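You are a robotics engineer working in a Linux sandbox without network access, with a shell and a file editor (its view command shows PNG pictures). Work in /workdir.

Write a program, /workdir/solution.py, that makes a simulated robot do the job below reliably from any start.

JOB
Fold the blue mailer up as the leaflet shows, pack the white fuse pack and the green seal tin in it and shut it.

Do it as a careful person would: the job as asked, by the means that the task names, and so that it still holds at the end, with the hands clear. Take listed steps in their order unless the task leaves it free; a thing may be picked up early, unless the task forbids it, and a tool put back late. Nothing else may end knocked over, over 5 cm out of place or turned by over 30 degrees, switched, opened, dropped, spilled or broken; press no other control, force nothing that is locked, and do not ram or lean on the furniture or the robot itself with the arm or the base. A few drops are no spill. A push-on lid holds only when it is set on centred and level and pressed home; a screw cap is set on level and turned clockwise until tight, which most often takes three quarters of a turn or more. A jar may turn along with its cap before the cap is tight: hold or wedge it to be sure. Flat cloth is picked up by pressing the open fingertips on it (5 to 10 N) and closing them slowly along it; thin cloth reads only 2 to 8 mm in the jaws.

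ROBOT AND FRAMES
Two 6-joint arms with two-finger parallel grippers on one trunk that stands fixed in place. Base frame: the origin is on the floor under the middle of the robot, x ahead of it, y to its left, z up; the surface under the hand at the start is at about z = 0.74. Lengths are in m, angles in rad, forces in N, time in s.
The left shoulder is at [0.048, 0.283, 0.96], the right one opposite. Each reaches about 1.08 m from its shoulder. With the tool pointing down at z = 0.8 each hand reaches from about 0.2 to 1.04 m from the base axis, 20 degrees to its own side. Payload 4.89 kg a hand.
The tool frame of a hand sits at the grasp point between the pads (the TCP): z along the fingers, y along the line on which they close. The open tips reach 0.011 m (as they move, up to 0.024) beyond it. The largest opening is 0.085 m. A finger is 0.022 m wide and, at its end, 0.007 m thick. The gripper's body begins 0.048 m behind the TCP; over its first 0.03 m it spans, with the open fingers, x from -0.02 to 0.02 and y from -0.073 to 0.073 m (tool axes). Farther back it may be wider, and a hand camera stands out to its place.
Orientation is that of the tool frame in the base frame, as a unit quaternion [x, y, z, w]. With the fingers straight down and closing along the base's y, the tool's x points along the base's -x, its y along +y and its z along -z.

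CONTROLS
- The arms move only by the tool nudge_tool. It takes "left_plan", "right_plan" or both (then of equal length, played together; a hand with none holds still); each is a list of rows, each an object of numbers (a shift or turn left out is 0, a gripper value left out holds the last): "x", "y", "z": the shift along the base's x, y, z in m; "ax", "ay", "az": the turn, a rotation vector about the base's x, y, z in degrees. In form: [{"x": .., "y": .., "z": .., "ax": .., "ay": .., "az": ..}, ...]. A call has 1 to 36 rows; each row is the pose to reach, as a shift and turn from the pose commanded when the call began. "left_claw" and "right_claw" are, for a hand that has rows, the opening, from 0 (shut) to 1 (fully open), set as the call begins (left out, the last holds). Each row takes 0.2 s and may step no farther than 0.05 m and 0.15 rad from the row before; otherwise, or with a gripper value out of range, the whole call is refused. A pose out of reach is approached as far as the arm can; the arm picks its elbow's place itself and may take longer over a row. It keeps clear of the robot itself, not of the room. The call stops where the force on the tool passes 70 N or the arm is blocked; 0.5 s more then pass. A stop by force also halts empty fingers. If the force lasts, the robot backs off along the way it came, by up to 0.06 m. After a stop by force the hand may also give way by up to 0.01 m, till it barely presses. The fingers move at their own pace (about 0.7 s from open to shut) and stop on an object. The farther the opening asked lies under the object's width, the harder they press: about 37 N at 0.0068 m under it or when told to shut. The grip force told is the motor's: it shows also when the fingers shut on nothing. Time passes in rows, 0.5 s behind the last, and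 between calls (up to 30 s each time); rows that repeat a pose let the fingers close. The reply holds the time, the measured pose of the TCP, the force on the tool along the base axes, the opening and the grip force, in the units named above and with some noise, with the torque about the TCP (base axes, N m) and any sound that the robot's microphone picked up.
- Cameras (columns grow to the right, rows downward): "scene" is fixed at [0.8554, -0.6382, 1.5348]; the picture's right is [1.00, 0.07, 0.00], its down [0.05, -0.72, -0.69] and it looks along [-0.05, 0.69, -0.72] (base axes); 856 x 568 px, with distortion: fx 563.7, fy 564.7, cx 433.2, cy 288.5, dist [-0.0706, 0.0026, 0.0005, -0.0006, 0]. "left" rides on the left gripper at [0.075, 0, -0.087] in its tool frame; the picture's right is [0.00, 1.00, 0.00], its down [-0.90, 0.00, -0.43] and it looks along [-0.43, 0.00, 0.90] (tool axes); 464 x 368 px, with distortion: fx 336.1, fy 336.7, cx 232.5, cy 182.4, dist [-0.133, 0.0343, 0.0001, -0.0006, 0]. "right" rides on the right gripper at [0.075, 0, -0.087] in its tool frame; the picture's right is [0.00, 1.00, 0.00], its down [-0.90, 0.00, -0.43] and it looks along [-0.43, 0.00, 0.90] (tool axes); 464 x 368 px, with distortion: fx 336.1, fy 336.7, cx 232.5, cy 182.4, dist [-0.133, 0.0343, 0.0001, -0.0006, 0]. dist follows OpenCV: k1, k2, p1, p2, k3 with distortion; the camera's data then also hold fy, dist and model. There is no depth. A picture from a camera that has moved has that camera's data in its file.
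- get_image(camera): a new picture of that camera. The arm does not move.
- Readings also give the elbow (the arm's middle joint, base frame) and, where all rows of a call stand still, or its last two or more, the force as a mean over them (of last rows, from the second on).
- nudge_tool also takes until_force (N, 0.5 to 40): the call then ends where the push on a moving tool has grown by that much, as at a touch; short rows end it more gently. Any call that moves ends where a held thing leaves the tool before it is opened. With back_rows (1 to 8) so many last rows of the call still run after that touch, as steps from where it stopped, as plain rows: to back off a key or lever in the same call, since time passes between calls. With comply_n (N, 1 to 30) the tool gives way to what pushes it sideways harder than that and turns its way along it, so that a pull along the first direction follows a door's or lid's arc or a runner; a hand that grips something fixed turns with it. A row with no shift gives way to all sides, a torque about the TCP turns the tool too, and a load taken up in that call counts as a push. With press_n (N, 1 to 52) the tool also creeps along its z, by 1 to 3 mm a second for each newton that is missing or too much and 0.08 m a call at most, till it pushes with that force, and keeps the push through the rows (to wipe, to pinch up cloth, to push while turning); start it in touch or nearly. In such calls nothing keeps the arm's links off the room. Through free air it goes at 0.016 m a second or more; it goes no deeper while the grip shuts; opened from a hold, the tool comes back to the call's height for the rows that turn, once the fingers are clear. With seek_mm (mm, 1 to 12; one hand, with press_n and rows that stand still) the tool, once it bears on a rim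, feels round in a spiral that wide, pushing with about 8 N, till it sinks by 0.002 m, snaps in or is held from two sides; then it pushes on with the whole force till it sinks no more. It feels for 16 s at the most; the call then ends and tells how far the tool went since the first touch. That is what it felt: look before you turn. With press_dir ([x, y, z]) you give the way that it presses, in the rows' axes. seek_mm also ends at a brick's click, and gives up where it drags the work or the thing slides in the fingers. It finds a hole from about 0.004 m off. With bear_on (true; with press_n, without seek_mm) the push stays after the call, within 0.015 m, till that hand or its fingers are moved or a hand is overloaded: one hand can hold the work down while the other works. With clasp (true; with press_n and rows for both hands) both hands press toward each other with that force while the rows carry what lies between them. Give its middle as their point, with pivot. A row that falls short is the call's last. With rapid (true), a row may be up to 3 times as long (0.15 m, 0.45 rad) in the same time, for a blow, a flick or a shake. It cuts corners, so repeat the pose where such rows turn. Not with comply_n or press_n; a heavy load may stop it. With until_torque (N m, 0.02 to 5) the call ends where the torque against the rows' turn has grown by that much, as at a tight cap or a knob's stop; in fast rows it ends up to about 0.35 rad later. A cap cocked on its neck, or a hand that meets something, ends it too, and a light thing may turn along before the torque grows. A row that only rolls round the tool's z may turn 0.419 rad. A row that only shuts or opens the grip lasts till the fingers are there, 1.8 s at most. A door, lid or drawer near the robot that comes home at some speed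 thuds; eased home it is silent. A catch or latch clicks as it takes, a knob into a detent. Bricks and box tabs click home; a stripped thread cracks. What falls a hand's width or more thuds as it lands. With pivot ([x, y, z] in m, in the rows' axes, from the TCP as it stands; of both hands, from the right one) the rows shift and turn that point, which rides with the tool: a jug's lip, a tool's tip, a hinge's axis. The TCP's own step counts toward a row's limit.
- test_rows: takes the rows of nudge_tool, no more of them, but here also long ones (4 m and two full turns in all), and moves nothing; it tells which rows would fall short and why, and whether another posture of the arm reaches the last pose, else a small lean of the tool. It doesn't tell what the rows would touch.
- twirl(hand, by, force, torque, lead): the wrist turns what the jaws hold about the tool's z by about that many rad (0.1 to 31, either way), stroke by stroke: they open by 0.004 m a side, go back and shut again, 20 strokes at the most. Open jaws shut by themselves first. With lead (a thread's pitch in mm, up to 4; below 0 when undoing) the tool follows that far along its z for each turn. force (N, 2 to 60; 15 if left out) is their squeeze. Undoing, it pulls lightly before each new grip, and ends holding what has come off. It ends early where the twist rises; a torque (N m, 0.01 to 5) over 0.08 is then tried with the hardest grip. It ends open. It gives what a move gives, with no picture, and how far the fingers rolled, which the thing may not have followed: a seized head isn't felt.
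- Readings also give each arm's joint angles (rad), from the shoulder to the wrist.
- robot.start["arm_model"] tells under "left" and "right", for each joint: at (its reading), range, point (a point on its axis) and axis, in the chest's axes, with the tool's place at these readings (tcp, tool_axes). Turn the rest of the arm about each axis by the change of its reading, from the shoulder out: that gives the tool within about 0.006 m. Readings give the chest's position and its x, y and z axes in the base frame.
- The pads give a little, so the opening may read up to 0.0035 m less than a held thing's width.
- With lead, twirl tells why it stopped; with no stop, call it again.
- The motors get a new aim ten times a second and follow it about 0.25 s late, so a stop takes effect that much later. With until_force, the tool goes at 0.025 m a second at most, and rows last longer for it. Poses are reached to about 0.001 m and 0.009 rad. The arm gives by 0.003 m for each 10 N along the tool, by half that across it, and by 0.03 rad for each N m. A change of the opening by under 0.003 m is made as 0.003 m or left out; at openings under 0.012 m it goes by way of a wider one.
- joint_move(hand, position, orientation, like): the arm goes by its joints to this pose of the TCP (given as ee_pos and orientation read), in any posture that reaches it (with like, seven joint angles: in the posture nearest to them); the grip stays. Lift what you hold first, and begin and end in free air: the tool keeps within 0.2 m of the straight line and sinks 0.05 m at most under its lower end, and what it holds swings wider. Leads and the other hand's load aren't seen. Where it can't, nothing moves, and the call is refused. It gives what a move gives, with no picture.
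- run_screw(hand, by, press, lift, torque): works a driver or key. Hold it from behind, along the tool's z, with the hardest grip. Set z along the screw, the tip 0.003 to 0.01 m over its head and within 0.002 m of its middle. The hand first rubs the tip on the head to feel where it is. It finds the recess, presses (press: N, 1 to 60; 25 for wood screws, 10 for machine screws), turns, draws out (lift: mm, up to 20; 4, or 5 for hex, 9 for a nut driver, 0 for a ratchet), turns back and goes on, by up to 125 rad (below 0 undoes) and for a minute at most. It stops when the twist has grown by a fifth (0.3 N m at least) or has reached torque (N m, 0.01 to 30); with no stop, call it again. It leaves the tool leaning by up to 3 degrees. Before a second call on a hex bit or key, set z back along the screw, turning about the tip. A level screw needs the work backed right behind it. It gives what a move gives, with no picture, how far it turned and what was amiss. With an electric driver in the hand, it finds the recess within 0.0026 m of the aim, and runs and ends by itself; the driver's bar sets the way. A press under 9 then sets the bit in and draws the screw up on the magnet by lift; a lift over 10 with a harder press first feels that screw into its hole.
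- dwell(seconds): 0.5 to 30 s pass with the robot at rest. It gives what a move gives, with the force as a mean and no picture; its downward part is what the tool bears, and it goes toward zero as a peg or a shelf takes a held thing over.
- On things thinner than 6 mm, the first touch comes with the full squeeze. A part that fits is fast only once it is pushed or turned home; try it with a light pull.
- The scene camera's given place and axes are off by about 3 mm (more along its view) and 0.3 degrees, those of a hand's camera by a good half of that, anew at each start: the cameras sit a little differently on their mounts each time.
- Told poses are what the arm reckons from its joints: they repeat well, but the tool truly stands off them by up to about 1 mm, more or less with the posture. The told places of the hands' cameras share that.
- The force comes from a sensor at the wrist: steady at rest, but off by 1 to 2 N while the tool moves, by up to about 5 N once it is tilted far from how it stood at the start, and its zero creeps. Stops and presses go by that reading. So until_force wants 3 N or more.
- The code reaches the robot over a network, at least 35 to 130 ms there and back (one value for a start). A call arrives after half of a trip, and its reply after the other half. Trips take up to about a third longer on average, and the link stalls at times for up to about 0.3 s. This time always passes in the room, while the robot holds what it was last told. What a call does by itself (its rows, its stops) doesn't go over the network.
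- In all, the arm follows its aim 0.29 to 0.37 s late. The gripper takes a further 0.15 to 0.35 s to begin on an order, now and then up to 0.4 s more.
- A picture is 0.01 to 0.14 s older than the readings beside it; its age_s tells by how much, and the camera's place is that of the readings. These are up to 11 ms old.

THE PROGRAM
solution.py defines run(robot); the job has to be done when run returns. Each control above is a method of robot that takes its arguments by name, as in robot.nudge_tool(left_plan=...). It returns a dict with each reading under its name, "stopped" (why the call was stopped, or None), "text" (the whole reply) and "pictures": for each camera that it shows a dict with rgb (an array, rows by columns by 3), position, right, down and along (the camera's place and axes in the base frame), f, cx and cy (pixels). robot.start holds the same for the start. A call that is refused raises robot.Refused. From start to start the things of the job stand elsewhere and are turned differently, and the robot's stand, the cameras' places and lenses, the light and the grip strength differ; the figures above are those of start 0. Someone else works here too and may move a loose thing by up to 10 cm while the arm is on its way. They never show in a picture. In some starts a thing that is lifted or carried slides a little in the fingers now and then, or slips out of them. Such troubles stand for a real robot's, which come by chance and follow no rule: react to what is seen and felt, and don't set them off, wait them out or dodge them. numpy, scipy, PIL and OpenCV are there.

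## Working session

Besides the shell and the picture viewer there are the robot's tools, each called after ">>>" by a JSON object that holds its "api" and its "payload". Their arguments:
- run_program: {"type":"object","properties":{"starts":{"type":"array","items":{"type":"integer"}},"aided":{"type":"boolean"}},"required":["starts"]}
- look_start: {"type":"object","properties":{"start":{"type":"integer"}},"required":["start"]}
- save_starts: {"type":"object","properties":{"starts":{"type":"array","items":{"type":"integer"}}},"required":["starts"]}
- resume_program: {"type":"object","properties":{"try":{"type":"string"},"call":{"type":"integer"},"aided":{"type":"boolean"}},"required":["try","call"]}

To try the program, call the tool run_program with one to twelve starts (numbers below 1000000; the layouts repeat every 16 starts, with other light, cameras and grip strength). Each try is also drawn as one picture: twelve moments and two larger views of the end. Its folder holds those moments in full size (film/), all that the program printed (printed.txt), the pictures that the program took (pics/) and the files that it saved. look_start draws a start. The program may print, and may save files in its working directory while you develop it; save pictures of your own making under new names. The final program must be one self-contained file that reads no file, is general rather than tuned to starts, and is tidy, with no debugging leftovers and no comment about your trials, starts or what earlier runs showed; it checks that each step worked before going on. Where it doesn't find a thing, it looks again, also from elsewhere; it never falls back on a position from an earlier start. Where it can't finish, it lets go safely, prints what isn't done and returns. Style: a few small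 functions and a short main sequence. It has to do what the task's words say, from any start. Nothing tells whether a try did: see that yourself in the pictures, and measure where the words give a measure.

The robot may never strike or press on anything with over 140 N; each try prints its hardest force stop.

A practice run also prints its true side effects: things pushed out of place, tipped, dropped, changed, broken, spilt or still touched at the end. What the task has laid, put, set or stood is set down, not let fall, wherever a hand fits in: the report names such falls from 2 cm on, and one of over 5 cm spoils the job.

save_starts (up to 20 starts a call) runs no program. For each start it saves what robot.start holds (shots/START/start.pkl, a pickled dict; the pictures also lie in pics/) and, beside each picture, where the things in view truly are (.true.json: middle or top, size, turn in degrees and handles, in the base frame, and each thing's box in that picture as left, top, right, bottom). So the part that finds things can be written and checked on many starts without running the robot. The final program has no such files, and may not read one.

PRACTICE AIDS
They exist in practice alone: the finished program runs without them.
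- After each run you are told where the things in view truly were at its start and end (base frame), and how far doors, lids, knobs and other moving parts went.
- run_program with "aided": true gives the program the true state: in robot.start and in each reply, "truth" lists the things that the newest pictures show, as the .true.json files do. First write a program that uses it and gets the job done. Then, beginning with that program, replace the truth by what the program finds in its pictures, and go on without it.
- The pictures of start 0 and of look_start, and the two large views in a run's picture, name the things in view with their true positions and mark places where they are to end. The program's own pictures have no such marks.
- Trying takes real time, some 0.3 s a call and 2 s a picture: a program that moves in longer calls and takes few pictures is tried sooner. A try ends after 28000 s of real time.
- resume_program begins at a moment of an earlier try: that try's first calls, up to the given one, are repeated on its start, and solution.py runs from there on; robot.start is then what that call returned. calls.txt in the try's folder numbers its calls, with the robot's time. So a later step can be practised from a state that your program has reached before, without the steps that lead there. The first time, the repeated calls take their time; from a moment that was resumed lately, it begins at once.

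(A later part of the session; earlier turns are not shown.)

```bash
cd /workdir; cat fold.py pack.py lid.py
```

```text
from core import *
EDGE_Y = -20.0
note = lambda *a, **k: None

DOWN = tool([0, 0, -1], [0, -1, 0])


def from_front(lean):
    return tool([0, sin(lean), -cos(lean)], [0, -1, -1])


def from_side(hand, lean, camera=(0, -1, 0)):
    return tool([-SIDE[hand] * sin(lean), 0, -cos(lean)], camera)


def rest_pose(hand):
    return at([SIDE[hand] * 190, -105, 290], turn([0, 0, 1], SIDE[hand] * 57) * from_front(30))


def rest(arms):
    arms.move({h: [rest_pose(h)] for h in HANDS}, widths={h: 0 for h in HANDS})


def on_wall(end, angle, x, up, out):
    """A point `up` the front (end=-1) or back (end=1) wall and `out` from its middle plane."""
    return vec(x, end * (59 + up * cos(angle) + out * sin(angle)), 1.5 + up * sin(angle) - out * cos(angle))


def pressing(x, y, rot, z=3.0):
    """The leaning fingertips' lowest edge on the card."""
    return at(vec(x, y, z) - rot.apply([11, 0, 0]) * [0, 0, 1], rot)


def fold_back_wall(arms):
    def seesaw(tilt):
        return pressing(30, EDGE_Y - 63 * cos(tilt), from_front(58), 3 - 68 * sin(tilt))

    def scoop(angle, away=0):
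        x, up, out, lean, back = (np.interp(angle, (40, 70, 90, 120, 140, 157), v) for v in (
            (118, 116, 105, 80, 75, 72), (130, 130, 122, 92, 62, 48), (12, 12, 11, 9, 7, 6), (68, 64, 55, 42, 32, 25), (0, 25, 35, 30, 22, 18)))
        rot = tool([-sin(lean), -cos(lean) * sin(back), -cos(lean) * cos(back)], [0, -sin(angle), cos(angle)])
        return at(on_wall(1, angle, x + away, up, out), rot)

    side = scoop(0)[1]
    arms.move({"left": [raised(seesaw(0), 60), raised(seesaw(0), 6)],
               "right": [at([200, 190, 90], side), at([175, 190, 17], side)]}, widths={"left": 0, "right": 0})
    arms.go("left", *map(seesaw, (0, 4, 8, 12)), speed=20)
    note('seesaw')
    arms.go("right", at([118, 190, 17], side), at([118, 190, 22], side), speed=50)
    note('under')
    hold = pressing(30, 2, from_front(65))
    arms.go("left", seesaw(6), seesaw(-10), raised(hold, 30), speed=50)
    note('off')
    arms.press({"left": hold}, 22)
    note('held')
    arms.go("right", *map(scoop, range(20, 101, 10)), speed=70)
    note('raised')
    arms.go("right", *map(scoop, range(105, 136, 5)), speed=50)
    note('135')
    arms.go("right", *map(scoop, range(140, 159, 6)), speed=25)
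    note('over')
    arms.wait(12)
    note('set')
    arms.go("right", *map(scoop, range(150, 69, -10)), scoop(70, 80), speed=100)
    arms.shift("left", [0, 0, 15], speed=30)
    arms.move({"left": [arms.shifted("left", [0, -50, 80]), rest_pose("left")], "right": [raised(scoop(70, 110), 40), rest_pose("right")]})
    note('back wall')


def hold_base(arms, hand, x, y, rot=None):
    rot = turn([0, 0, 1], SIDE[hand] * 45) * from_front(14) if rot is None else rot
    arms.go(hand, pressing(x, -8, rot, 110), pressing(x, -8, rot, 30), width=0)
    arms.press({hand: pressing(x, y, rot)}, 22)


def leave_base(arms, hand):
    arms.shift(hand, [0, 0, 14], speed=30)
    (x, _, _), rot = tip_of(arms.pose(hand))
    arms.go(hand, pressing(x, -8, rot, 30), pressing(x, -8, rot, 110), rest_pose(hand))


def fold_front_wall(arms):
    front, steep = from_front(55), from_front(40)

    def push(angle):
        return at(on_wall(-1, angle, 38, 50, 5), front)

    hold_base(arms, "left", -28, 28, from_front(12))
    arms.go("right", at([38, -137, 50], steep), at([38, -137, -24], steep), at([38, -108, -26], front), width=0, speed=100)
    note('below')
    arms.go("right", *map(push, range(0, 141, 10)), speed=40)
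    arms.go("right", *map(push, (146, 152, 157)), speed=20)
    note('over')
    arms.wait(12)
    note('set')
    arms.go("right", *map(push, range(150, 59, -10)), at([38, -110, 100], steep), speed=80)
    arms.go("right", rest_pose("right"))
    leave_base(arms, "left")
    note('front wall')


def fold_ear(arms, hand, end, wall=86):
    g = SIDE[hand]

    def push(angle):
        rot = turn([0, 0, 1], g * end * np.interp(angle, (0, 150), (10, -25))) * from_side(hand, 52)
        return at(on_wall(end, wall, g * (95 + 44 * cos(angle) + 5 * sin(angle)), 18, 12 * cos(angle) - 44 * sin(angle)), rot)

    start = push(-45)
    arms.go(hand, (start[0] + [g * 65, -end * 30, 45], start[1]), (start[0] + [g * 45, 0, 10], start[1]), start, speed=150)
    arms.go(hand, *map(push, range(-30, 46, 15)), speed=50)
    note('ear 45')
    arms.go(hand, *map(push, range(60, 91, 15)), speed=50)
    note('ear 90')
    arms.go(hand, *map(push, range(100, 161, 10)), speed=40)
    note('ear over')
    arms.wait(5)
    arms.go(hand, *map(push, range(150, 59, -30)), at([g * 190, 0, 60], from_side(hand, 52)), speed=100)
    note('ear')


def fold_ears(arms, hand):
    g = SIDE[hand]
    hold_base(arms, OTHER[hand], -g * 35, 5)
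    arms.go(hand, at([g * 200, 0, 80], from_side(hand, 52)), width=0)
    fold_ear(arms, hand, 1)
    fold_ear(arms, hand, -1)
    arms.go(hand, rest_pose(hand))
    leave_base(arms, OTHER[hand])


def right_walls(arms, hand):
    """Folding the ears leaves the front and back walls leaning out: push them upright again."""
    x = SIDE[hand] * 60
    hold_base(arms, OTHER[hand], -SIDE[hand] * 35, 5)
    arms.go(hand, at([x, 20, 270], DOWN), at([x, 180, 270], DOWN), at([x, 180, 205], DOWN))
    arms.go(hand, at([x, 66, 212], DOWN), speed=60)
    note('upright')
    arms.go(hand, at([x, 120, 212], DOWN), at([x, 120, 270], DOWN), at([x, -20, 270], DOWN), at([x, -110, 90], DOWN), at([x, -110, 40], DOWN))
    arms.go(hand, at([x, -71, 42], DOWN), speed=40)
    note('upright')
    arms.go(hand, at([x, -105, 42], DOWN), at([x, -105, 100], DOWN), rest_pose(hand))
    leave_base(arms, OTHER[hand])


def fold_side_wall(arms, hand):
    g = SIDE[hand]
    scoop = turn([0, 0, 1], -g * 35) * from_side(hand, 62)

    def lift(angle):
        rot = turn([0, 0, 1], -g * np.interp(angle, (10, 50), (35, 0))) * from_side(hand, 62)
        y, up = np.interp(angle, (15, 50), (-52, -10)), np.interp(angle, (30, 70), (112, 90))
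        return at([g * (98.3 + up * cos(angle) + 12 * sin(angle)), y, 1.5 + up * sin(angle) - 12 * cos(angle)], rot)

    def roll(angle):
        """The inner finger leads the inner wall round; the outer one stays outside the outer wall."""
        lean, along = np.interp(angle, (0, 90, 160), (62, 30, 0)), np.interp(angle, (90, 135, 158), (52, 48, 56))
        hinge = np.interp(angle, (0, 90, 180), (98.3, 95, 91.4)), np.interp(angle, (0, 90, 180), (70, 68, 64.5))
        x = hinge[0] - along * sin(angle) + 1.5 * cos(angle)
        z = hinge[1] + along * cos(angle) + 1.5 * sin(angle)
        width = 66 if angle <= 90 else (100 - x) / cos(lean)
        return at(vec(g * x, -10, z) - width / 2 * vec(-g * cos(lean), 0, sin(lean)), from_side(hand, lean), width), width

    hold_base(arms, OTHER[hand], -g * 35, 5)
    arms.go(hand, at([g * 250, -95, 40], scoop), at([g * 240, -75, -8], scoop), lift(-5), speed=120, width=0)
    note('below')
    arms.go(hand, *map(lift, range(0, 41, 10)), speed=60)
    note('40')
    arms.go(hand, *map(lift, range(50, 81, 10)), speed=60)
    note('80')
    start = roll(0)[0]
    arms.go(hand, (start[0] + [g * 25, 0, -8], start[1]), speed=60)
    arms.go(hand, start, width=66, speed=40)
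    note('opened')
    for a in (30, 60, 90):
        arms.go(hand, roll(a - 15)[0], roll(a)[0], speed=50, spin=25)
        note(f'r{a}')
    for a in (115, 135, 147, 158):
        pose, width = roll(a)
        arms.go(hand, pose, width=width, speed=40, spin=25)
        note(f'r{a}')
    for width in (22, 14, 0):
        arms.go(hand, at([g * (100 - max(width, 10) / 2), -10, 12], DOWN, width), width=width, speed=10)
    arms.shift(hand, [0, 0, -4], speed=10)
    note('pinch')
    arms.grip({hand: 25})
    arms.shift(hand, [0, 0, 75])
    arms.grip({hand: 0})
    arms.go(hand, at([g * 92, -10, 70], DOWN), speed=60)
    arms.go(hand, at([g * 92, -10, 62], DOWN), speed=15)
    note('pressed')
    arms.go(hand, arms.shifted(hand, [0, 0, 40]), rest_pose(hand))
    leave_base(arms, OTHER[hand])
    note('side wall')
from core import *
from fold import DOWN, from_front, rest_pose
import fold
note = lambda t: fold.note(t)


def pick(arms, hand, x, y, heading, size):
    """Lift the thing at (x, y) of the arms' frame, the jaws closing across `heading`."""
    rot = turn([0, 0, 1], heading - 90) * from_front(10)
    arms.go(hand, at([x, y, 110], rot, size), at([x, y, 40], rot, size), width=size + 26)
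    arms.go(hand, at([x, y, 6.5], rot, size), speed=60)
    arms.grip({hand: 0})
    note(f'gripped {arms.width(hand):.1f}')
    arms.shift(hand, [0, 0, 25], speed=60)


def put(arms, hand, x, y, size):
    rot = from_front(10)
    g = SIDE[hand]
    tip, held = tip_of(arms.pose(hand), size)
    aside = g * max(g * tip[0], 255)
    arms.go(hand, at([aside, tip[1], tip[2]], held, size), at([g * 255, min(tip[1], 60), 32], rot, size), at([g * 200, -12, 32], rot, size), at([g * 165, -12, 84], rot, size), speed=120)
    arms.go(hand, at([x, -12, 84], rot, size), at([x, y, 78], rot, size), speed=120)
    stop = arms.go(hand, at([x, y, 6], rot, size), speed=25, until_force=3)
    print(stop, tip_of(arms.pose(hand), size)[0])
    note('put')
    arms.grip({hand: size + 6})
    arms.shift(hand, [0, 0, 24], speed=60)


def slide_pack(arms):
    rot = from_front(10)
    arms.grip({"left": 0})
    arms.go("left", at([16, 2, 34], rot), at([16, 2, 9], rot), speed=60)
    arms.go("left", at([-16, 2, 9], rot), speed=30)
    note('slid')
    arms.go("left", at([-6, 2, 12], rot), speed=60)


def leave_box(arms, hand):
    arms.go(hand, arms.shifted(hand, [0, -5, 45]), arms.shifted(hand, [0, -40, 110]), rest_pose(hand))
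from core import *
from fold import DOWN, from_front, from_side, rest_pose
import fold
note = lambda t: fold.note(t)
LID_HINGE = vec(0, 60.5, 64.5)
LID_LENGTH = 114.7
LID_OPEN = -2.0


def about(pose, point, axis, deg):
    spin = turn(axis, deg)
    return point + spin.apply(pose[0] - point), spin * pose[1]


def backed(pose, by):
    return pose[0] - pose[1].apply([0, 0, by]), pose[1]


def with_lid(pose, angle):
    """A pose given from the upright lid's hinge, when the lid leans forward by `angle`."""
    return about((pose[0] + LID_HINGE, pose[1]), LID_HINGE, [1, 0, 0], angle)


def push_in(arms, hand, by):
    """Push the box back from the table's edge with two fingers on its front wall."""
    rot = from_front(20)
    arms.go(hand, at([0, -100, 90], rot, 70), at([0, -85, 18], rot, 70), width=70)
    arms.go(hand, at([0, -71 + by, 18], rot, 70), speed=40)
    arms.go(hand, arms.shifted(hand, [0, -20, 0]), arms.shifted(hand, [0, -40, 70]), rest_pose(hand))
    note('pushed in')


def on_lid(hand, x, up, lean=20):
    """The jaws round the upright lid from above, their tips `up` from its hinge."""
    rot = tool([-SIDE[hand] * sin(lean), 0, -cos(lean)], [SIDE[hand], 0, 0])
    return at([x, 0, up], rot, 3)


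def take_edge(arms, hand, pose, depth):
    arms.go(hand, backed(pose, depth + 20), width=40)
    arms.go(hand, pose, speed=80)
    arms.grip({hand: 0})


def leave_edge(arms, hand, depth):
    arms.grip({hand: 30})
    arms.go(hand, backed(arms.pose(hand), depth + 20), speed=100)


def fold_wing(arms, hand):
    g, holder = SIDE[hand], OTHER[hand]

    def push(angle):
        rot = turn([0, 0, 1], g * np.interp(angle, (0, 150), (10, -25))) * from_side(hand, 52)
        return with_lid(at([g * (87 + 44 * cos(angle) + 5 * sin(angle)), 12 * cos(angle) - 44 * sin(angle), 60], rot), LID_OPEN)

    start = push(-45)
    arms.move({holder: [at([-g * 120, -20, 290], DOWN)], hand: [at([g * 230, 20, 170], from_side(hand, 52))]}, widths={hand: 0})
    take_edge(arms, holder, with_lid(on_lid(holder, g * 25, LID_LENGTH - 8, 10), LID_OPEN), 63)
    note('lid held')
    arms.go(hand, (start[0] + [g * 65, -30, 25], start[1]), (start[0] + [g * 45, 0, 10], start[1]), start, speed=150)
    arms.go(hand, *map(push, range(-30, 91, 15)), speed=50)
    note('wing 90')
    arms.go(hand, *map(push, (100, 110, 120, 130, 140, 146, 151)), speed=40)
    note('wing over')
    arms.wait(5)
    arms.go(hand, *map(push, range(150, 59, -30)), at([g * 190, 0, 160], from_side(hand, 52)), speed=100)
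    leave_edge(arms, holder, 63)
    arms.move({holder: [at([-g * 120, -20, 290], DOWN), rest_pose(holder)], hand: [rest_pose(hand)]})
    note('wing')


def hold_box(arms):
    """Two left fingertips bear on the outer edge of the left side wall."""
    pose = at([-101.5, 0, 65.5], tool([sin(20), 0, -cos(20)], [-1, 0, 0]), 60)
    arms.go("left", backed(pose, 90), backed(pose, 25), width=60)
    arms.press({"left": pose}, 24)


def fold_tuck(arms):
    def bent(tuck, lid=LID_OPEN):
        return with_lid(about(on_lid("right", 25, LID_LENGTH + 24, 15), vec(0, 0, LID_LENGTH), [1, 0, 0], tuck), lid)

    arms.go("right", at([120, -20, 290], DOWN))
    take_edge(arms, "right", bent(0), 35)
    note('tuck taken')
    arms.go("right", *(bent(a, LID_OPEN - a / 16) for a in range(10, 101, 10)), spin=25)
    note('tuck 100')
    arms.wait(3)
    arms.go("right", bent(75, -5), bent(50), *(bent(np.interp(a, (0, 52), (50, 35)), a) for a in range(2, 53, 10)), spin=25, speed=60)
    note('lid 55')
    arms.go("right", bent(42, 42), bent(48, 33), bent(52, 27), spin=25, speed=60)
    leave_edge(arms, "right", 35)
    note('tuck')


def straddle(lid, tuck, back, front):
    """Pose and opening with one fingertip on the lid and one on the tuck flap, so far from their crease."""
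    tips = [with_lid((p, DOWN), lid)[0] for p in (
        vec(0, 1.5, LID_LENGTH - back), vec(0, 0, LID_LENGTH) + turn([1, 0, 0], tuck).apply([0, 1.5, front]))]
    span = tips[0] - tips[1]
    width = np.linalg.norm(span)
    return at(np.mean(tips, 0), tool([0, span[2], -span[1]], [1, 0, 0]), width), width


def shut_lid(arms):
    """One finger brings the lid down while the other bends the tuck flap in behind the front wall."""
    pose, width = straddle(28, 62, 12, 46)
    arms.go("right", arms.shifted("right", [0, 0, 60]), raised(pose, 50), raised(pose, 12), width=width)
    for key in ((28, 62, 12, 46), (38, 70, 15, 44), (48, 82, 21, 42), (52, 98, 28, 39), (54, 116, 32, 36)):
        pose, width = straddle(*key)
        arms.go("right", pose, width=width, speed=30, spin=20)
        note(str(key[:2]))
    arms.go("right", *(straddle(a, 116, 32, 36)[0] for a in (58, 62)), speed=25)
    note('62')
    arms.go("right", *(straddle(a, 116, 32, 36)[0] for a in (66, 69)), speed=25)
    note('69')

    def down(lid, lean=0):
        tip, _ = with_lid((vec(0, 1.5, LID_LENGTH - 17), DOWN), lid)
        return at(tip - width / 2 * vec(0, cos(lean), sin(lean)), tool([0, sin(lean), -cos(lean)], [1, 0, 0]), width)

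    arms.go("right", down(71, 20), down(74), speed=25)
    note('74')
    arms.go("right", *map(down, (80, 86, 90, 93)), speed=25)
    note('shut')
    arms.wait(10)
    arms.shift("right", [0, 0, 12], speed=20)
    arms.shift("left", [-3, 0, 14], speed=20)
    arms.move({h: [arms.shifted(h, [SIDE[h] * 30, 0, 80]), rest_pose(h)] for h in HANDS})
    note('lid')
```

```bash
cd /workdir; cat devr.py vis.py t5.py ds.py flt.sh solution.py
```

```text
"""Real-sim dev helper: truth-based locate, notes."""
import numpy as np, core, fold
from dev import SH
np.set_printoptions(precision=1,suppress=True,linewidth=200)
class R:
    def __init__(s,robot,looks=(),cams=('scene',)):
        s.r=robot; s.a=core.Arms(robot); s.T={}; s.looks=looks; s.cams=cams; s.take(robot.start); fold.note=s.note; s.n=0; s.quiet=True
        for name in ('nudge_tool','dwell','get_image'): s.wrap(name)
    def wrap(s,name):
        f=getattr(s.r,name)
        def g(**k):
            s.n+=1; o=f(**k)
            odd={k:v for k,v in o.items() if 'sound' in k or 'heard' in k or 'click' in str(k)}
            if odd or (name!='get_image' and ('click' in o['text'] or 'thud' in o['text'])): print('   SOUND',s.n,odd or [l for l in o['text'].split('\n') if 'click' in l or 'thud' in l])
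            return o
        try: setattr(s.r,name,g)
        except Exception as e: print('nowrap',e)
    def take(s,st):
        tr=st.get('truth',[]); tr=tr if isinstance(tr,list) else tr['things']
        for t in tr: s.T[t['name']]=t
        return {t['name']:t for t in tr}
    def blank(s):
        m=s.T['blue mailer']; return m['centre'][0]*1000,m['centre'][1]*1000,m['yaw']
    def look(s,cams=None):
        seen={}
        for c in cams or s.cams: seen.update(s.take(s.r.get_image(camera=c)))
        s.ang={SH[n[12:]]:t['now'] for n,t in sorted(seen.items()) if 'now' in t and n[12:] in SH}
        return ' '.join(f'{k}={v:.0f}' for k,v in s.ang.items() if abs(v)>2.5 and not (s.quiet and k[0] in 'LR' and k[1]!='w' and abs(v-90)<3))+(f" box{s.blank()} t{seen['blue mailer']['tilt']}" if 'blue mailer' in seen else ' nobox')
    def locate(s):
        print('#',s.n,s.look()); s.a.set_frame(*s.blank())
    def note(s,tag,**k):
        a=s.a; F=' '.join(f'{h[0]}{np.round(a.force(h)).astype(int)}' for h in core.HANDS)
        print(s.n,tag,F,s.look() if s.looks is True or tag in s.looks else '')
import cv2, json, numpy as np
def load(p):
    c=json.load(open(p+'.json')); c['rgb']=cv2.imread(p+'.png')[:,:,::-1]; return c
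def project(c,P):
    d=np.asarray(P,float)-np.array(c['position'])
    z=d@np.array(c['along']); x=d@np.array(c['right'])/z; y=d@np.array(c['down'])/z
    k1,k2,p1,p2,k3=c['dist']; r=x*x+y*y; s=1+k1*r+k2*r*r+k3*r**3
    u=x*s+2*p1*x*y+p2*(r+2*x*x); v=y*s+p1*(r+2*y*y)+2*p2*x*y
    return np.stack([c['f']*u+c['cx'],c['fy']*v+c['cy']],-1)
def rect(c,cen,yaw,xr,yr,res,z):
    xs=np.arange(xr[0],xr[1],res); ys=np.arange(yr[1],yr[0],-res)
    X,Y=np.meshgrid(xs,ys); a=np.radians(yaw)
    P=np.stack([cen[0]+X*np.cos(a)-Y*np.sin(a),cen[1]+X*np.sin(a)+Y*np.cos(a),0*X+z],-1)
    uv=project(c,P).astype(np.float32)
    return cv2.remap(np.ascontiguousarray(c['rgb']),uv[...,0],uv[...,1],cv2.INTER_CUBIC)
def backproject(c,uv,z):
    K=np.array([[c['f'],0,c['cx']],[0,c['fy'],c['cy']],[0,0,1]])
    n=cv2.undistortPoints(np.array(uv,float).reshape(-1,1,2),K,np.array(c['dist'],float)).reshape(-1,2)
    d=n[:,:1]*np.array(c['right'])+n[:,1:]*np.array(c['down'])+np.array(c['along'])
    return np.array(c['position'])+d*((z-c['position'][2])/d[:,2:])
from ds import *
from fold import *
from lid import *
r=Run(None); a=r.a; r.only=()
n=fold.note; fold.note=lambda t:0
rest(a); n('rest')
for f,args in ((fold_back_wall,()),(fold_front_wall,()),(fold_ears,('right',)),(fold_ears,('left',)),(right_walls,('left',)),(fold_side_wall,('left',)),(fold_side_wall,('right',)),(push_in,('right',70)),(fold_wing,('right',)),(fold_wing,('left',)),(hold_box,()),(fold_tuck,()),(shut_lid,())):
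    f(a,*args); n(f.__name__)
    if f is push_in: r.S.m.body('base').mass[0]+=.15
    if f not in (hold_box,fold_tuck): r.locate(); r.S.save(f'view/{f.__name__}{"_"+args[0] if args else ""}.pk')
"""Run steps of fold.py in my own model."""
import sys,pickle,numpy as np,cv2,sim,core,fold
np.set_printoptions(precision=1,suppress=True,linewidth=200)
class Run:
    def __init__(s,state=None,views=((0,35),(90,8)),half=.2,n=250,**kw):
        s.S=pickle.load(open(f'view/{state}.pk','rb')) if state else sim.Sim(c=(.575-fold.EDGE_Y/1000,0),**kw)
        s.S.start=s.S.reply(None); s.a=core.Arms(s.S); s.ims=[]; s.views=views; s.half=half; s.n=n; s.only=None
        for h in core.HANDS: s.a.aim[h]=(s.S.cmd[h[0]][0]*1000,s.S.cmd[h[0]][1])
        s.locate(); fold.note=s.note; s.S.hits={}; s.S.warn={}
    def locate(s):
        p,yaw,_=s.S.box(); s.a.set_frame(p[0]*1000,p[1]*1000,yaw)
    def note(s,tag,**k):
        S=s.S; p,yaw,tilt=S.box(); d=s.a.axes.inv().apply(p*1000-s.a.origin)
        print(f"{tag:9s}",' '.join(f'{k}={v:.0f}' for k,v in S.angles().items() if abs(v)>2.5),'| box',d[:2],f'{yaw+90:.1f} t{tilt:.0f}',S.latched or '',S.warn or '')
        print('      ',' '.join(f'{k}:{v:.0f}' for k,v in S.hits.items() if v>.5)); S.hits={}; S.warn={}
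        if s.only is None or tag in s.only:
            ims=[S.render(az,el,s.half,s.n) for az,el in s.views]; cv2.putText(ims[0],tag,(3,14),0,.45,(0,0,200),1); s.ims.append(np.vstack(ims))
    def done(s,state=None,cols=6):
        if state: s.S.save(f'view/{state}.pk')
        if s.ims:
            im=s.ims+[s.ims[0]*0+255]*(-len(s.ims)%min(cols,len(s.ims))); cv2.imwrite('view/a.png',np.vstack([np.hstack(im[i:i+cols]) for i in range(0,len(im),cols)]))
sed -E 's/[RL](fe|be|o|t|i)=(8[6-9]|9[0-3]) //g; s/\{.[RL]., .[RL].\}//; s/ ?[RL]?[a-zBF]+\|[RL](i|be|fe):[0-9]+//g'
import sys; sys.path.insert(0,'/workdir')
from devr import *
from fold import *
from lid import *
from pack import *
def run(robot):
    r=R(robot,looks=(),cams=('scene',)); a=r.a
    r.locate(); box=r.blank()
    for hand,name,size,x,y in (('left','white fuse pack',45,-28,2),('right','green seal tin',54,24,-2)):
        t=r.T[name]; a.set_frame(0,0,0); pick(a,hand,t['centre'][0]*1000,t['centre'][1]*1000,(t['yaw']+90)%180-90 if hand=='left' else 0,size)
        a.set_frame(*r.blank()); put(a,hand,x,y,size)
        if hand=='left': slide_pack(a)
        r.look((hand,)); print(a.local((1000*np.array(r.T[name]['centre']),DOWN))[0],r.T[name]['yaw'])
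        leave_box(a,hand); r.locate()
    r.looks=('wing over','wing')
    fold_wing(a,'right'); r.locate(); fold_wing(a,'left'); r.locate()
    r.looks=True
    hold_box(a); r.note('held'); fold_tuck(a); shut_lid(a); a.wait(20); r.locate()
```

View /workdir/start0/pics/000_scene.png

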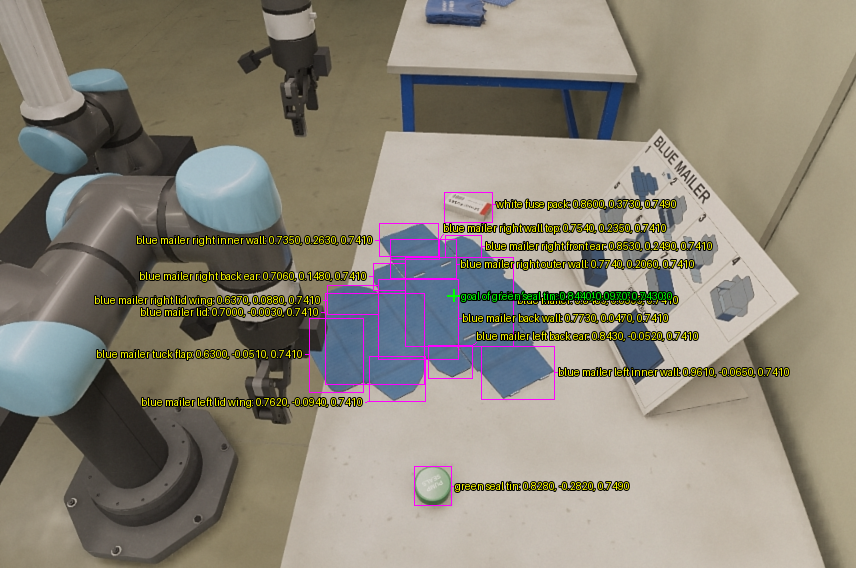

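```bash
cd /workdir; cat lay.py dev.py | head -80; sed -n 1,60p sim.py; cat shots/13/pics/*scene.true.json | head -c 2500; ls shots/13 shots/13/pics runs/031_start13; grep -n "def run" -A40 runs/021_start13/solution.py 2>/dev/null | head -60
```

```text
import json,numpy as np,cv2,pickle,vis
ims=[]
for i in range(16):
    T={}
    for c in ('scene','left','right'):
        for t in json.load(open(f'shots/{i}/pics/000_{c}.true.json'))['things']: T[t['name']]=t
    st=pickle.load(open(f'shots/{i}/start.pkl','rb'))
    print(i,*[(n[:5],np.round(np.array(T[n]['centre'][:2])*1000).astype(int).tolist(),int(T[n]['yaw'])) for n in ('blue mailer','white fuse pack','green seal tin') if n in T],[n for n in T if 'mailer' not in n and 'tin' not in n and 'pack' not in n], np.round(st['chest position'],3), np.round(np.array(st['left_ee_pos']),2), np.round(st['right_ee_pos'],2))
    c=vis.load(f'shots/{i}/pics/000_scene'); im=vis.rect(c,(0,0),0,(.45,1.4),(-.7,.7),.004,.741)[:,:,::-1].copy()
    for x in (.575,.765,1.03): cv2.line(im,(int((x-.45)/.004),0),(int((x-.45)/.004),350),(0,0,255),1)
    cv2.circle(im,(int((.765-.45)/.004),175),63,(0,200,255),1); cv2.putText(im,str(i),(4,16),0,.6,(0,0,255),2); ims.append(im)
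ims+=[im*0]*2
cv2.imwrite('view/a.png',np.vstack([np.hstack(ims[i:i+6]) for i in range(0,18,6)]))
import numpy as np, cv2
from scipy.spatial.transform import Rotation as Rot
np.set_printoptions(precision=1,suppress=True,linewidth=200)
TIP=0.024
def unit(v): v=np.array(v,float); return v/np.linalg.norm(v)
def frame(z,y=None,x=None):
    z=unit(z)
    if y is None: y=np.cross(z,x)
    y=np.array(y,float); y=unit(y-z*(y@z))
    return Rot.from_matrix(np.c_[np.cross(y,z),y,z])
SH={'front wall':'F','back wall':'B','lid':'lid','tuck flap':'tuck'}
for s in ('left','right'):
    for a,b in (('front ear','fe'),('back ear','be'),('outer wall','o'),('wall top','t'),('inner wall','i'),('lid wing','w')): SH[s+' '+a]=s[0].upper()+b
class Dev:
    def __init__(s,robot):
        s.r=robot; s.st=robot.start; s.cmd={}; s.T={}
        for h in ('left','right'): s.sync(h)
        s.take(s.st)
    def take(s,st):
        for t in st.get('truth',[]) if isinstance(st.get('truth',[]),list) else st['truth']['things']: s.T[t['name']]=t
    def sync(s,h): s.cmd[h]=(np.array(s.st[h+'_ee_pos']),Rot.from_quat(s.st[h+'_orientation']))
    def setbox(s,c=None,yaw=None):
        m=s.T.get('blue mailer')
        if c is None: c,yaw=m['centre'],m['yaw']
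        s.c=np.array([c[0],c[1],0.74]); s.B=Rot.from_euler('z',yaw,degrees=True); s.yaw=yaw
    def pose(s,p,R,tip=TIP):
        Rw=s.B*R
        return s.c+s.B.apply(np.array(p,float)/1000)-Rw.apply([0,0,tip]),Rw
    def tip(s,h,tip=TIP):
        R=Rot.from_quat(s.st[h+'_orientation'])
        return s.B.inv().apply(np.array(s.st[h+'_ee_pos'])+R.apply([0,0,tip])-s.c)*1000
    def force(s,h): return s.B.inv().apply(s.st[h+'_contact_force'])
    def rep(s,tag,hs=('left','right')):
        print(tag,' '.join(f"{h[0]} {s.tip(h)} F{s.force(h)} w{s.st[h+'_grip_width']*1000:.1f}" for h in hs))
    def look(s,tag='',cams=('scene',),only=None):
        seen={}
        for c in cams:
            st=s.r.get_image(camera=c); s.take(st)
            tr=st.get('truth',[]); tr=tr if isinstance(tr,list) else tr['things']
            for t in tr: seen[t['name']]=t
        m=seen.get('blue mailer')
        out=' '.join(f"{SH[n[12:]]}={t['now']:.0f}" for n,t in sorted(seen.items()) if 'now' in t and n[12:] in SH and abs(t['now'])>0.6)
        print('#',tag,out,'| box',(s.B.inv().apply(np.array(m['centre'])-s.c)*1000,round(m['yaw']-s.yaw),m['tilt']) if m else None)
    def dense(s,h,poses,v,w):
        out=[]; p0,R0=s.cmd[h]
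        for p,R in poses:
            rv=(R*R0.inv()).as_rotvec(); n=max(1,int(np.ceil(max(np.linalg.norm(p-p0)/v,np.linalg.norm(rv)/w))))
            out+=[(p0+(p-p0)*k/n,Rot.from_rotvec(rv*k/n)*R0) for k in range(1,n+1)]
            p0,R0=p,R
        return out
    def move(s,left=None,right=None,v=0.04,w=0.13,lc=None,rc=None,**kw):
        P={h:s.dense(h,x if isinstance(x,list) else [x],v,w) for h,x in (('left',left),('right',right)) if x is not None}
        n=max(map(len,P.values()))
        for h in P: P[h]+=[P[h][-1]]*(n-len(P[h]))
        for i in range(0,n,36):
            a=dict(kw)
            for h in P:
                p0,R0=s.cmd[h]
                a[h+'_plan']=[dict(zip(['x','y','z','ax','ay','az'],map(float,np.r_[p-p0,np.degrees((R*R0.inv()).as_rotvec())]))) for p,R in P[h][i:i+36]]
                c=lc if h=='left' else rc
                if c is not None: a[h+'_claw']=c
            s.st=s.r.nudge_tool(**a)
            odd={k:v for k,v in s.st.items() if 'reach' in k or 'sound' in k or 'heard' in k}
            if odd: print('!!',odd)
            for h in P: s.cmd[h]=P[h][min(i+35,n-1)]
            if s.st['stopped'] or 'press_n' in kw or any('reach' in k for k in odd):
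                for h in P: s.sync(h)
"""My own rough model of the cell, for designing motions."""
import numpy as np, mujoco as mj, cv2
from scipy.spatial.transform import Rotation as Rot
from kin import Arm, segd
def rect(x0,x1,y0,y1): return [(x0,y0),(x1,y0),(x1,y1),(x0,y1)]
PAN=[('base',None,None,None,0,rect(-96.8,96.8,-57.5,57.5)),
 ('F','base',(0,-59),(-1,0),190,rect(-93.5,93.5,-121.5,-60.5)),('B','base',(0,59),(1,0),190,rect(-93.5,93.5,60.5,120.5)),
 ('lid','B',(0,122),(1,0),174,rect(-85.5,85.5,123.5,235.2)),
 ('tuck','lid',(0,236.7),(1,0),164,[(-82,238.2),(82,238.2),(82,274),(76,286),(64,292),(-64,292),(-76,286),(-82,274)])]
for S,g in (('R',1),('L',-1)):
    m=lambda P,k=1:[(g*x,k*y) for x,y in P]
    ear=[(97.3,62.7),(146,63.5),(149,67),(149,103),(124,117.5),(97.3,119)]
    PAN+=[(S+'fe','F',(95*g,0),(0,-g),55,m(ear,-1)),(S+'be','B',(95*g,0),(0,-g),55,m(ear)),
      (S+'o','base',(98.3*g,0),(0,-g),118,m(rect(99.8,160,-59.5,59.5))),(S+'t',S+'o',(161.3*g,0),(0,-g),111,m(rect(162,167.5,-55.5,55.5))),
      (S+'i',S+'t',(168.2*g,0),(0,-g),111,m([(169.5,-55.5),(228.5,-52.5),(228.5,52.5),(169.5,55.5)])),
      (S+'w','lid',(87*g,0),(0,-g),104,m([(88.5,125),(100,128),(110,135),(128,155),(140.5,173),(140.5,210),(88.5,229)]))]
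def tipz(w): return (24.3-57+np.sqrt(57**2-(w*500-6.3)**2))/1000
def xml(c,yaw,edge,mu):
    A='';ex=''
    def body(n):
        nonlocal A,ex
        _,par,piv,ax,L,P=[p for p in PAN if p[0]==n][0]; P=np.array(P)/1000
        area=cv2.contourArea(P.astype(np.float32))
        j='<freejoint/>' if par is None else f'<joint name="{n}" pos="{piv[0]/1000} {piv[1]/1000} 0" axis="{ax[0]} {ax[1]} 0" range="-85 {115 if n[1:] in ("t","i") else 172}" damping="{L*4e-5}" armature="{L*1e-6}" frictionloss="{L*.04/190}" solreflimit="0.004 1"/>'
        if len(P)==4 and P[0,1]==P[1,1]:
            ce=P.mean(0); sz=np.abs(P[2]-P[0])/2; g=f'type="box" pos="{ce[0]} {ce[1]} 0" size="{sz[0]} {sz[1]} .0015"'
        else:
            A+=f'<mesh name="{n}" vertex="'+' '.join(f'{x} {y} {z}' for x,y in P for z in (-.0015,.0015))+'"/>'; g=f'type="mesh" mesh="{n}"'
        pos=f'pos="{c[0]} {c[1]} .7415" euler="0 0 {yaw}"' if par is None else ''
        return f'<body name="{n}" {pos}>{j}<geom name="{n}" {g} mass="{area*.5}" rgba=".25 .5 .8 1"/>'+''.join(body(p[0]) for p in PAN if p[1]==n)+'</body>'
    B=body('base'); H='';eq=''
    for h in 'lr':
        G=f'contype="{2 if h=="l" else 4}" conaffinity="{5 if h=="l" else 3}" friction="{mu}" rgba=".55 .55 .55 1" mass="0.001"'
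        H+=f'<body name="{h}" gravcomp="1"><freejoint/><inertial pos="0 0 0" mass="1" diaginertia=".01 .01 .01"/>'
        for n,g in (('palm','type="box" pos="0 0 -.078" size=".018 .04 .025"'),('palm2','type="box" pos="0 0 -.053" size=".014 .02 .005"'),('body','type="cylinder" pos="0 0 -.2" size=".039 .097"'),
                    ('bbox','type="box" pos="-.044 0 -.1015" size=".011 .018 .0185"'),('cam','type="box" pos=".083 0 -.099" size=".012 .013 .012" euler="0 -25 0"'),('rod','type="capsule" fromto=".038 0 -.12 .075 0 -.102" size=".005"')):
            H+=f'<geom name="{h}.{n}" {g} {G}/>'
        for k,g in (('+',1),('-',-1)):
            H+=f'<geom name="{h}.link{k}" type="box" pos="0 {g*.04} -.05" euler="9 0 0" size=".008 .005 .029" {G}/><geom name="{h}.ilink{k}" type="box" pos="0 {g*.02} -.05" euler="9 0 0" size=".019 .005 .024" {G}/>'
            H+=f'<body name="{h}{k}" gravcomp="1"><joint name="{h}{k}" type="slide" axis="0 {g} 0" damping="150" armature=".3"/>'
            H+=f'<geom name="{h}.pad{k}" type="box" pos="0 {g*.00325} -.01875" size=".011 .00325 .01875" {G.replace(".55 .55 .55","1 .5 .2")}/><geom name="{h}.fing{k}" type="box" pos="0 {g*.009} -.024" size=".0105 .003 .018" {G}/>'
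            H+=f'<geom name="{h}.knu{k}" type="box" pos="0 {g*.018} -.047" size=".013 .012 .006" {G}/></body>'
        H+='</body>'; eq+=f'<joint joint1="{h}+" joint2="{h}-" solref="0.004 1"/>'
    return f'''<mujoco><option timestep="0.002" integrator="implicitfast" cone="elliptic" impratio="5" noslip_iterations="4"><flag multiccd="enable" midphase="disable"/></option>
<default><geom friction="0.35" solref="0.004 1" solimp="0.95 0.99 0.0005"/></default><asset>{A}</asset>
<worldbody><geom name="table" type="box" pos="{edge+.375} 0 .725" size=".375 .65 .015" rgba=".9 .9 .85 1"/>{B}{H}</worldbody><equality>{eq}</equality></mujoco>'''
class Sim:
    class Refused(Exception): pass
    def __init__(s,c=(.625,0),yaw=-90,edge=.575,mu=.45):
        s.m=m=mj.MjModel.from_xml_string(xml(c,yaw,edge,mu)); s.d=d=mj.MjData(m)
        s.N=[p[0] for p in PAN[1:]]; s.qa=np.array([m.joint(n).qposadr[0] for n in s.N]); s.Ty=np.array([p[4] for p in PAN[1:]])*.24/190
        s.mx=np.full(len(s.N),11.); s.rest=np.zeros(len(s.N)); s.sets=np.zeros(len(s.N))
        s.cmd={'l':(np.array([.568,.2415,1.037]),Rot.from_quat([0,1,0,0])),'r':(np.array([.66,-.274,.988]),Rot.from_quat([0,1,0,0]))}
        s.claw={'l':.085,'r':.085}; s.aim=dict(s.claw); s.arm={'l':Arm('left'),'r':Arm('right')}; s.F={}; s.latched=set(); s.hits={}; s.frames=[]; s.warn={}
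        for h in 'lr':
            a=m.body(h).jntadr[0]; a=m.jnt_qposadr[a]; d.qpos[a:a+3]=s.cmd[h][0]; d.qpos[a+3:a+7]=np.roll(s.cmd[h][1].as_quat(),1)
            va=m.body(h).dofadr[0]; m.dof_damping[va:va+3]=150; m.dof_damping[va+3:va+6]=3
            for k in '+-': d.qpos[m.joint(h+k).qposadr[0]]=.0425
        mj.mj_forward(m,d); s.tick(s.cmd); s.start=s.reply(None)
    def angles(s): return dict(zip(s.N,np.degrees(s.d.qpos[s.qa])))
{"time_s": 0.0, "things": [{"name": "blue mailer", "centre": [0.75, -0.007, 0.741], "size": [0.196, 0.118, 0.003], "yaw": -93.0, "tilt": 0, "foot_top_z": [0.74, 0.743], "box": [375, 296, 456, 373]}, {"name": "white fuse pack", "centre": [0.749, 0.314, 0.749], "size": [0.1, 0.045, 0.019], "yaw": 180.0, "tilt": 0, "foot_top_z": [0.74, 0.759], "box": [356, 226, 404, 249]}, {"name": "blue mailer inside", "top": [0.754, -0.007, 0.743], "size": [0.152, 0.091], "yaw": -93.0}, {"name": "green seal tin", "centre": [0.734, -0.315, 0.749], "size": [0.054, 0.054, 0.018], "yaw": -176.0, "tilt": 0, "foot_top_z": [0.74, 0.758], "box": [431, 440, 466, 476]}, {"name": "blue mailer left inner wall", "centre": [0.761, 0.192, 0.741], "handles": [[0.763, 0.215, 0.741]], "moves": "turns", "axis": [1.0, -0.05, 0.0], "pivot": [0.76, 0.161, 0.741], "now": 0.0, "shut_open": [90.0, 0.0], "box": [370, 260, 426, 283]}, {"name": "blue mailer left wall top", "centre": [0.759, 0.158, 0.741], "moves": "turns", "axis": [1.0, -0.05, 0.0], "pivot": [0.759, 0.154, 0.741], "now": 0.0, "shut_open": [90.0, 0.0], "box": [372, 277, 427, 284]}, {"name": "blue mailer left front ear", "centre": [0.668, 0.119, 0.741], "handles": [[0.673, 0.14, 0.741]], "moves": "turns", "axis": [1.0, -0.05, 0.0], "pivot": [0.664, 0.093, 0.741], "now": -0.0, "shut_open": [90.0, 0.0], "box": [343, 289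, 374, 308]}, {"name": "blue mailer left outer wall", "centre": [0.758, 0.123, 0.741], "moves": "turns", "axis": [1.0, -0.05, 0.0], "pivot": [0.756, 0.091, 0.741], "now": -0.0, "shut_open": [90.0, 0.0], "box": [370, 277, 435, 303]}, {"name": "blue mailer right front ear", "centre": [0.655, -0.123, 0.741], "handles": [[0.658, -0.144, 0.741]], "moves": "turns", "axis": [-1.0, 0.05, 0.0], "pivot": [0.654, -0.097, 0.741], "now": -0.0, "shut_open": [90.0, 0.0], "box": [354, 371, 392, 397]}, {"name": "blue mailer right inner wall", "centre": [0.74, -0.206, 0.741], "handles": [[0.738, -0.229, 0.741]], "moves": "turns", "axis": [-1.0, 0.05, 0.0], "pivot": [0.741, -0.175, 0.741], "now": 0.0, "shut_open": [90.0, 0.0], "box": [398, 391, 470, 428]}, {"name": "blue mailer left back ear", "centre": [0.846, 0.109, 0.741], "handles": [[0.843, 0.13, 0.741]], "moves": "turns", "axis": [1.0, -0.05, 0.0], "pivot": [0.847, 0.083, 0.741], "now": 0.0, "shut_open": [90.0, 0.0], "box": [432, 278, 465, 297]}, {"name": "blue mailer right wall top", "centre": [0.741, -0.171, 0.741], "moves": "turns", "axis": [-1.0, 0.05, 0.0], "pivot": [0.742, -0.168,runs/031_start13:
calls.txt
film
film.png
pics
printed.txt
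solution.py

shots/13:
pics
start.pkl

shots/13/pics:
000_left.json
000_left.png
000_left.true.json
000_right.json
000_right.png
000_right.true.json
000_scene.json
000_scene.png
000_scene.true.json
5:def run(robot):
6-    r=R(robot,looks=('set','ear','back wall','front wall','40','opened','r90','r135','r165','pinch','side wall')); a=r.a
7-    stand_by(a); r.look()
8-    for it in range(4):
9-        b=r.blank(); c=vec(*b[:2])+spun(PIVOT,b[2]); need=wrap(-90-b[2]); goal=vec(657,0)
10-        if abs(need)<1.5 and np.abs(c-goal).max()<3: break
11-        drag_blank(a,c,(goal-c)/.88,need/.7); r.look()
12-    a.set_frame(*r.blank()); a.move({h:[rest_pose(h)] for h in HANDS}); r.locate()
13-    fold_back_wall(a); a.set_frame(*r.blank())
14-    fold_front_wall(a); a.set_frame(*r.blank())
15-    fold_ears(a,'right'); a.go('right',rest_pose('right')); leave_base(a,'left'); r.locate()
16-    fold_ears(a,'left'); r.locate()
17-    fold_side_wall(a,'left'); r.locate()
18-    hold_base(a,'left',-35,3); fold_side_wall(a,'right')
```

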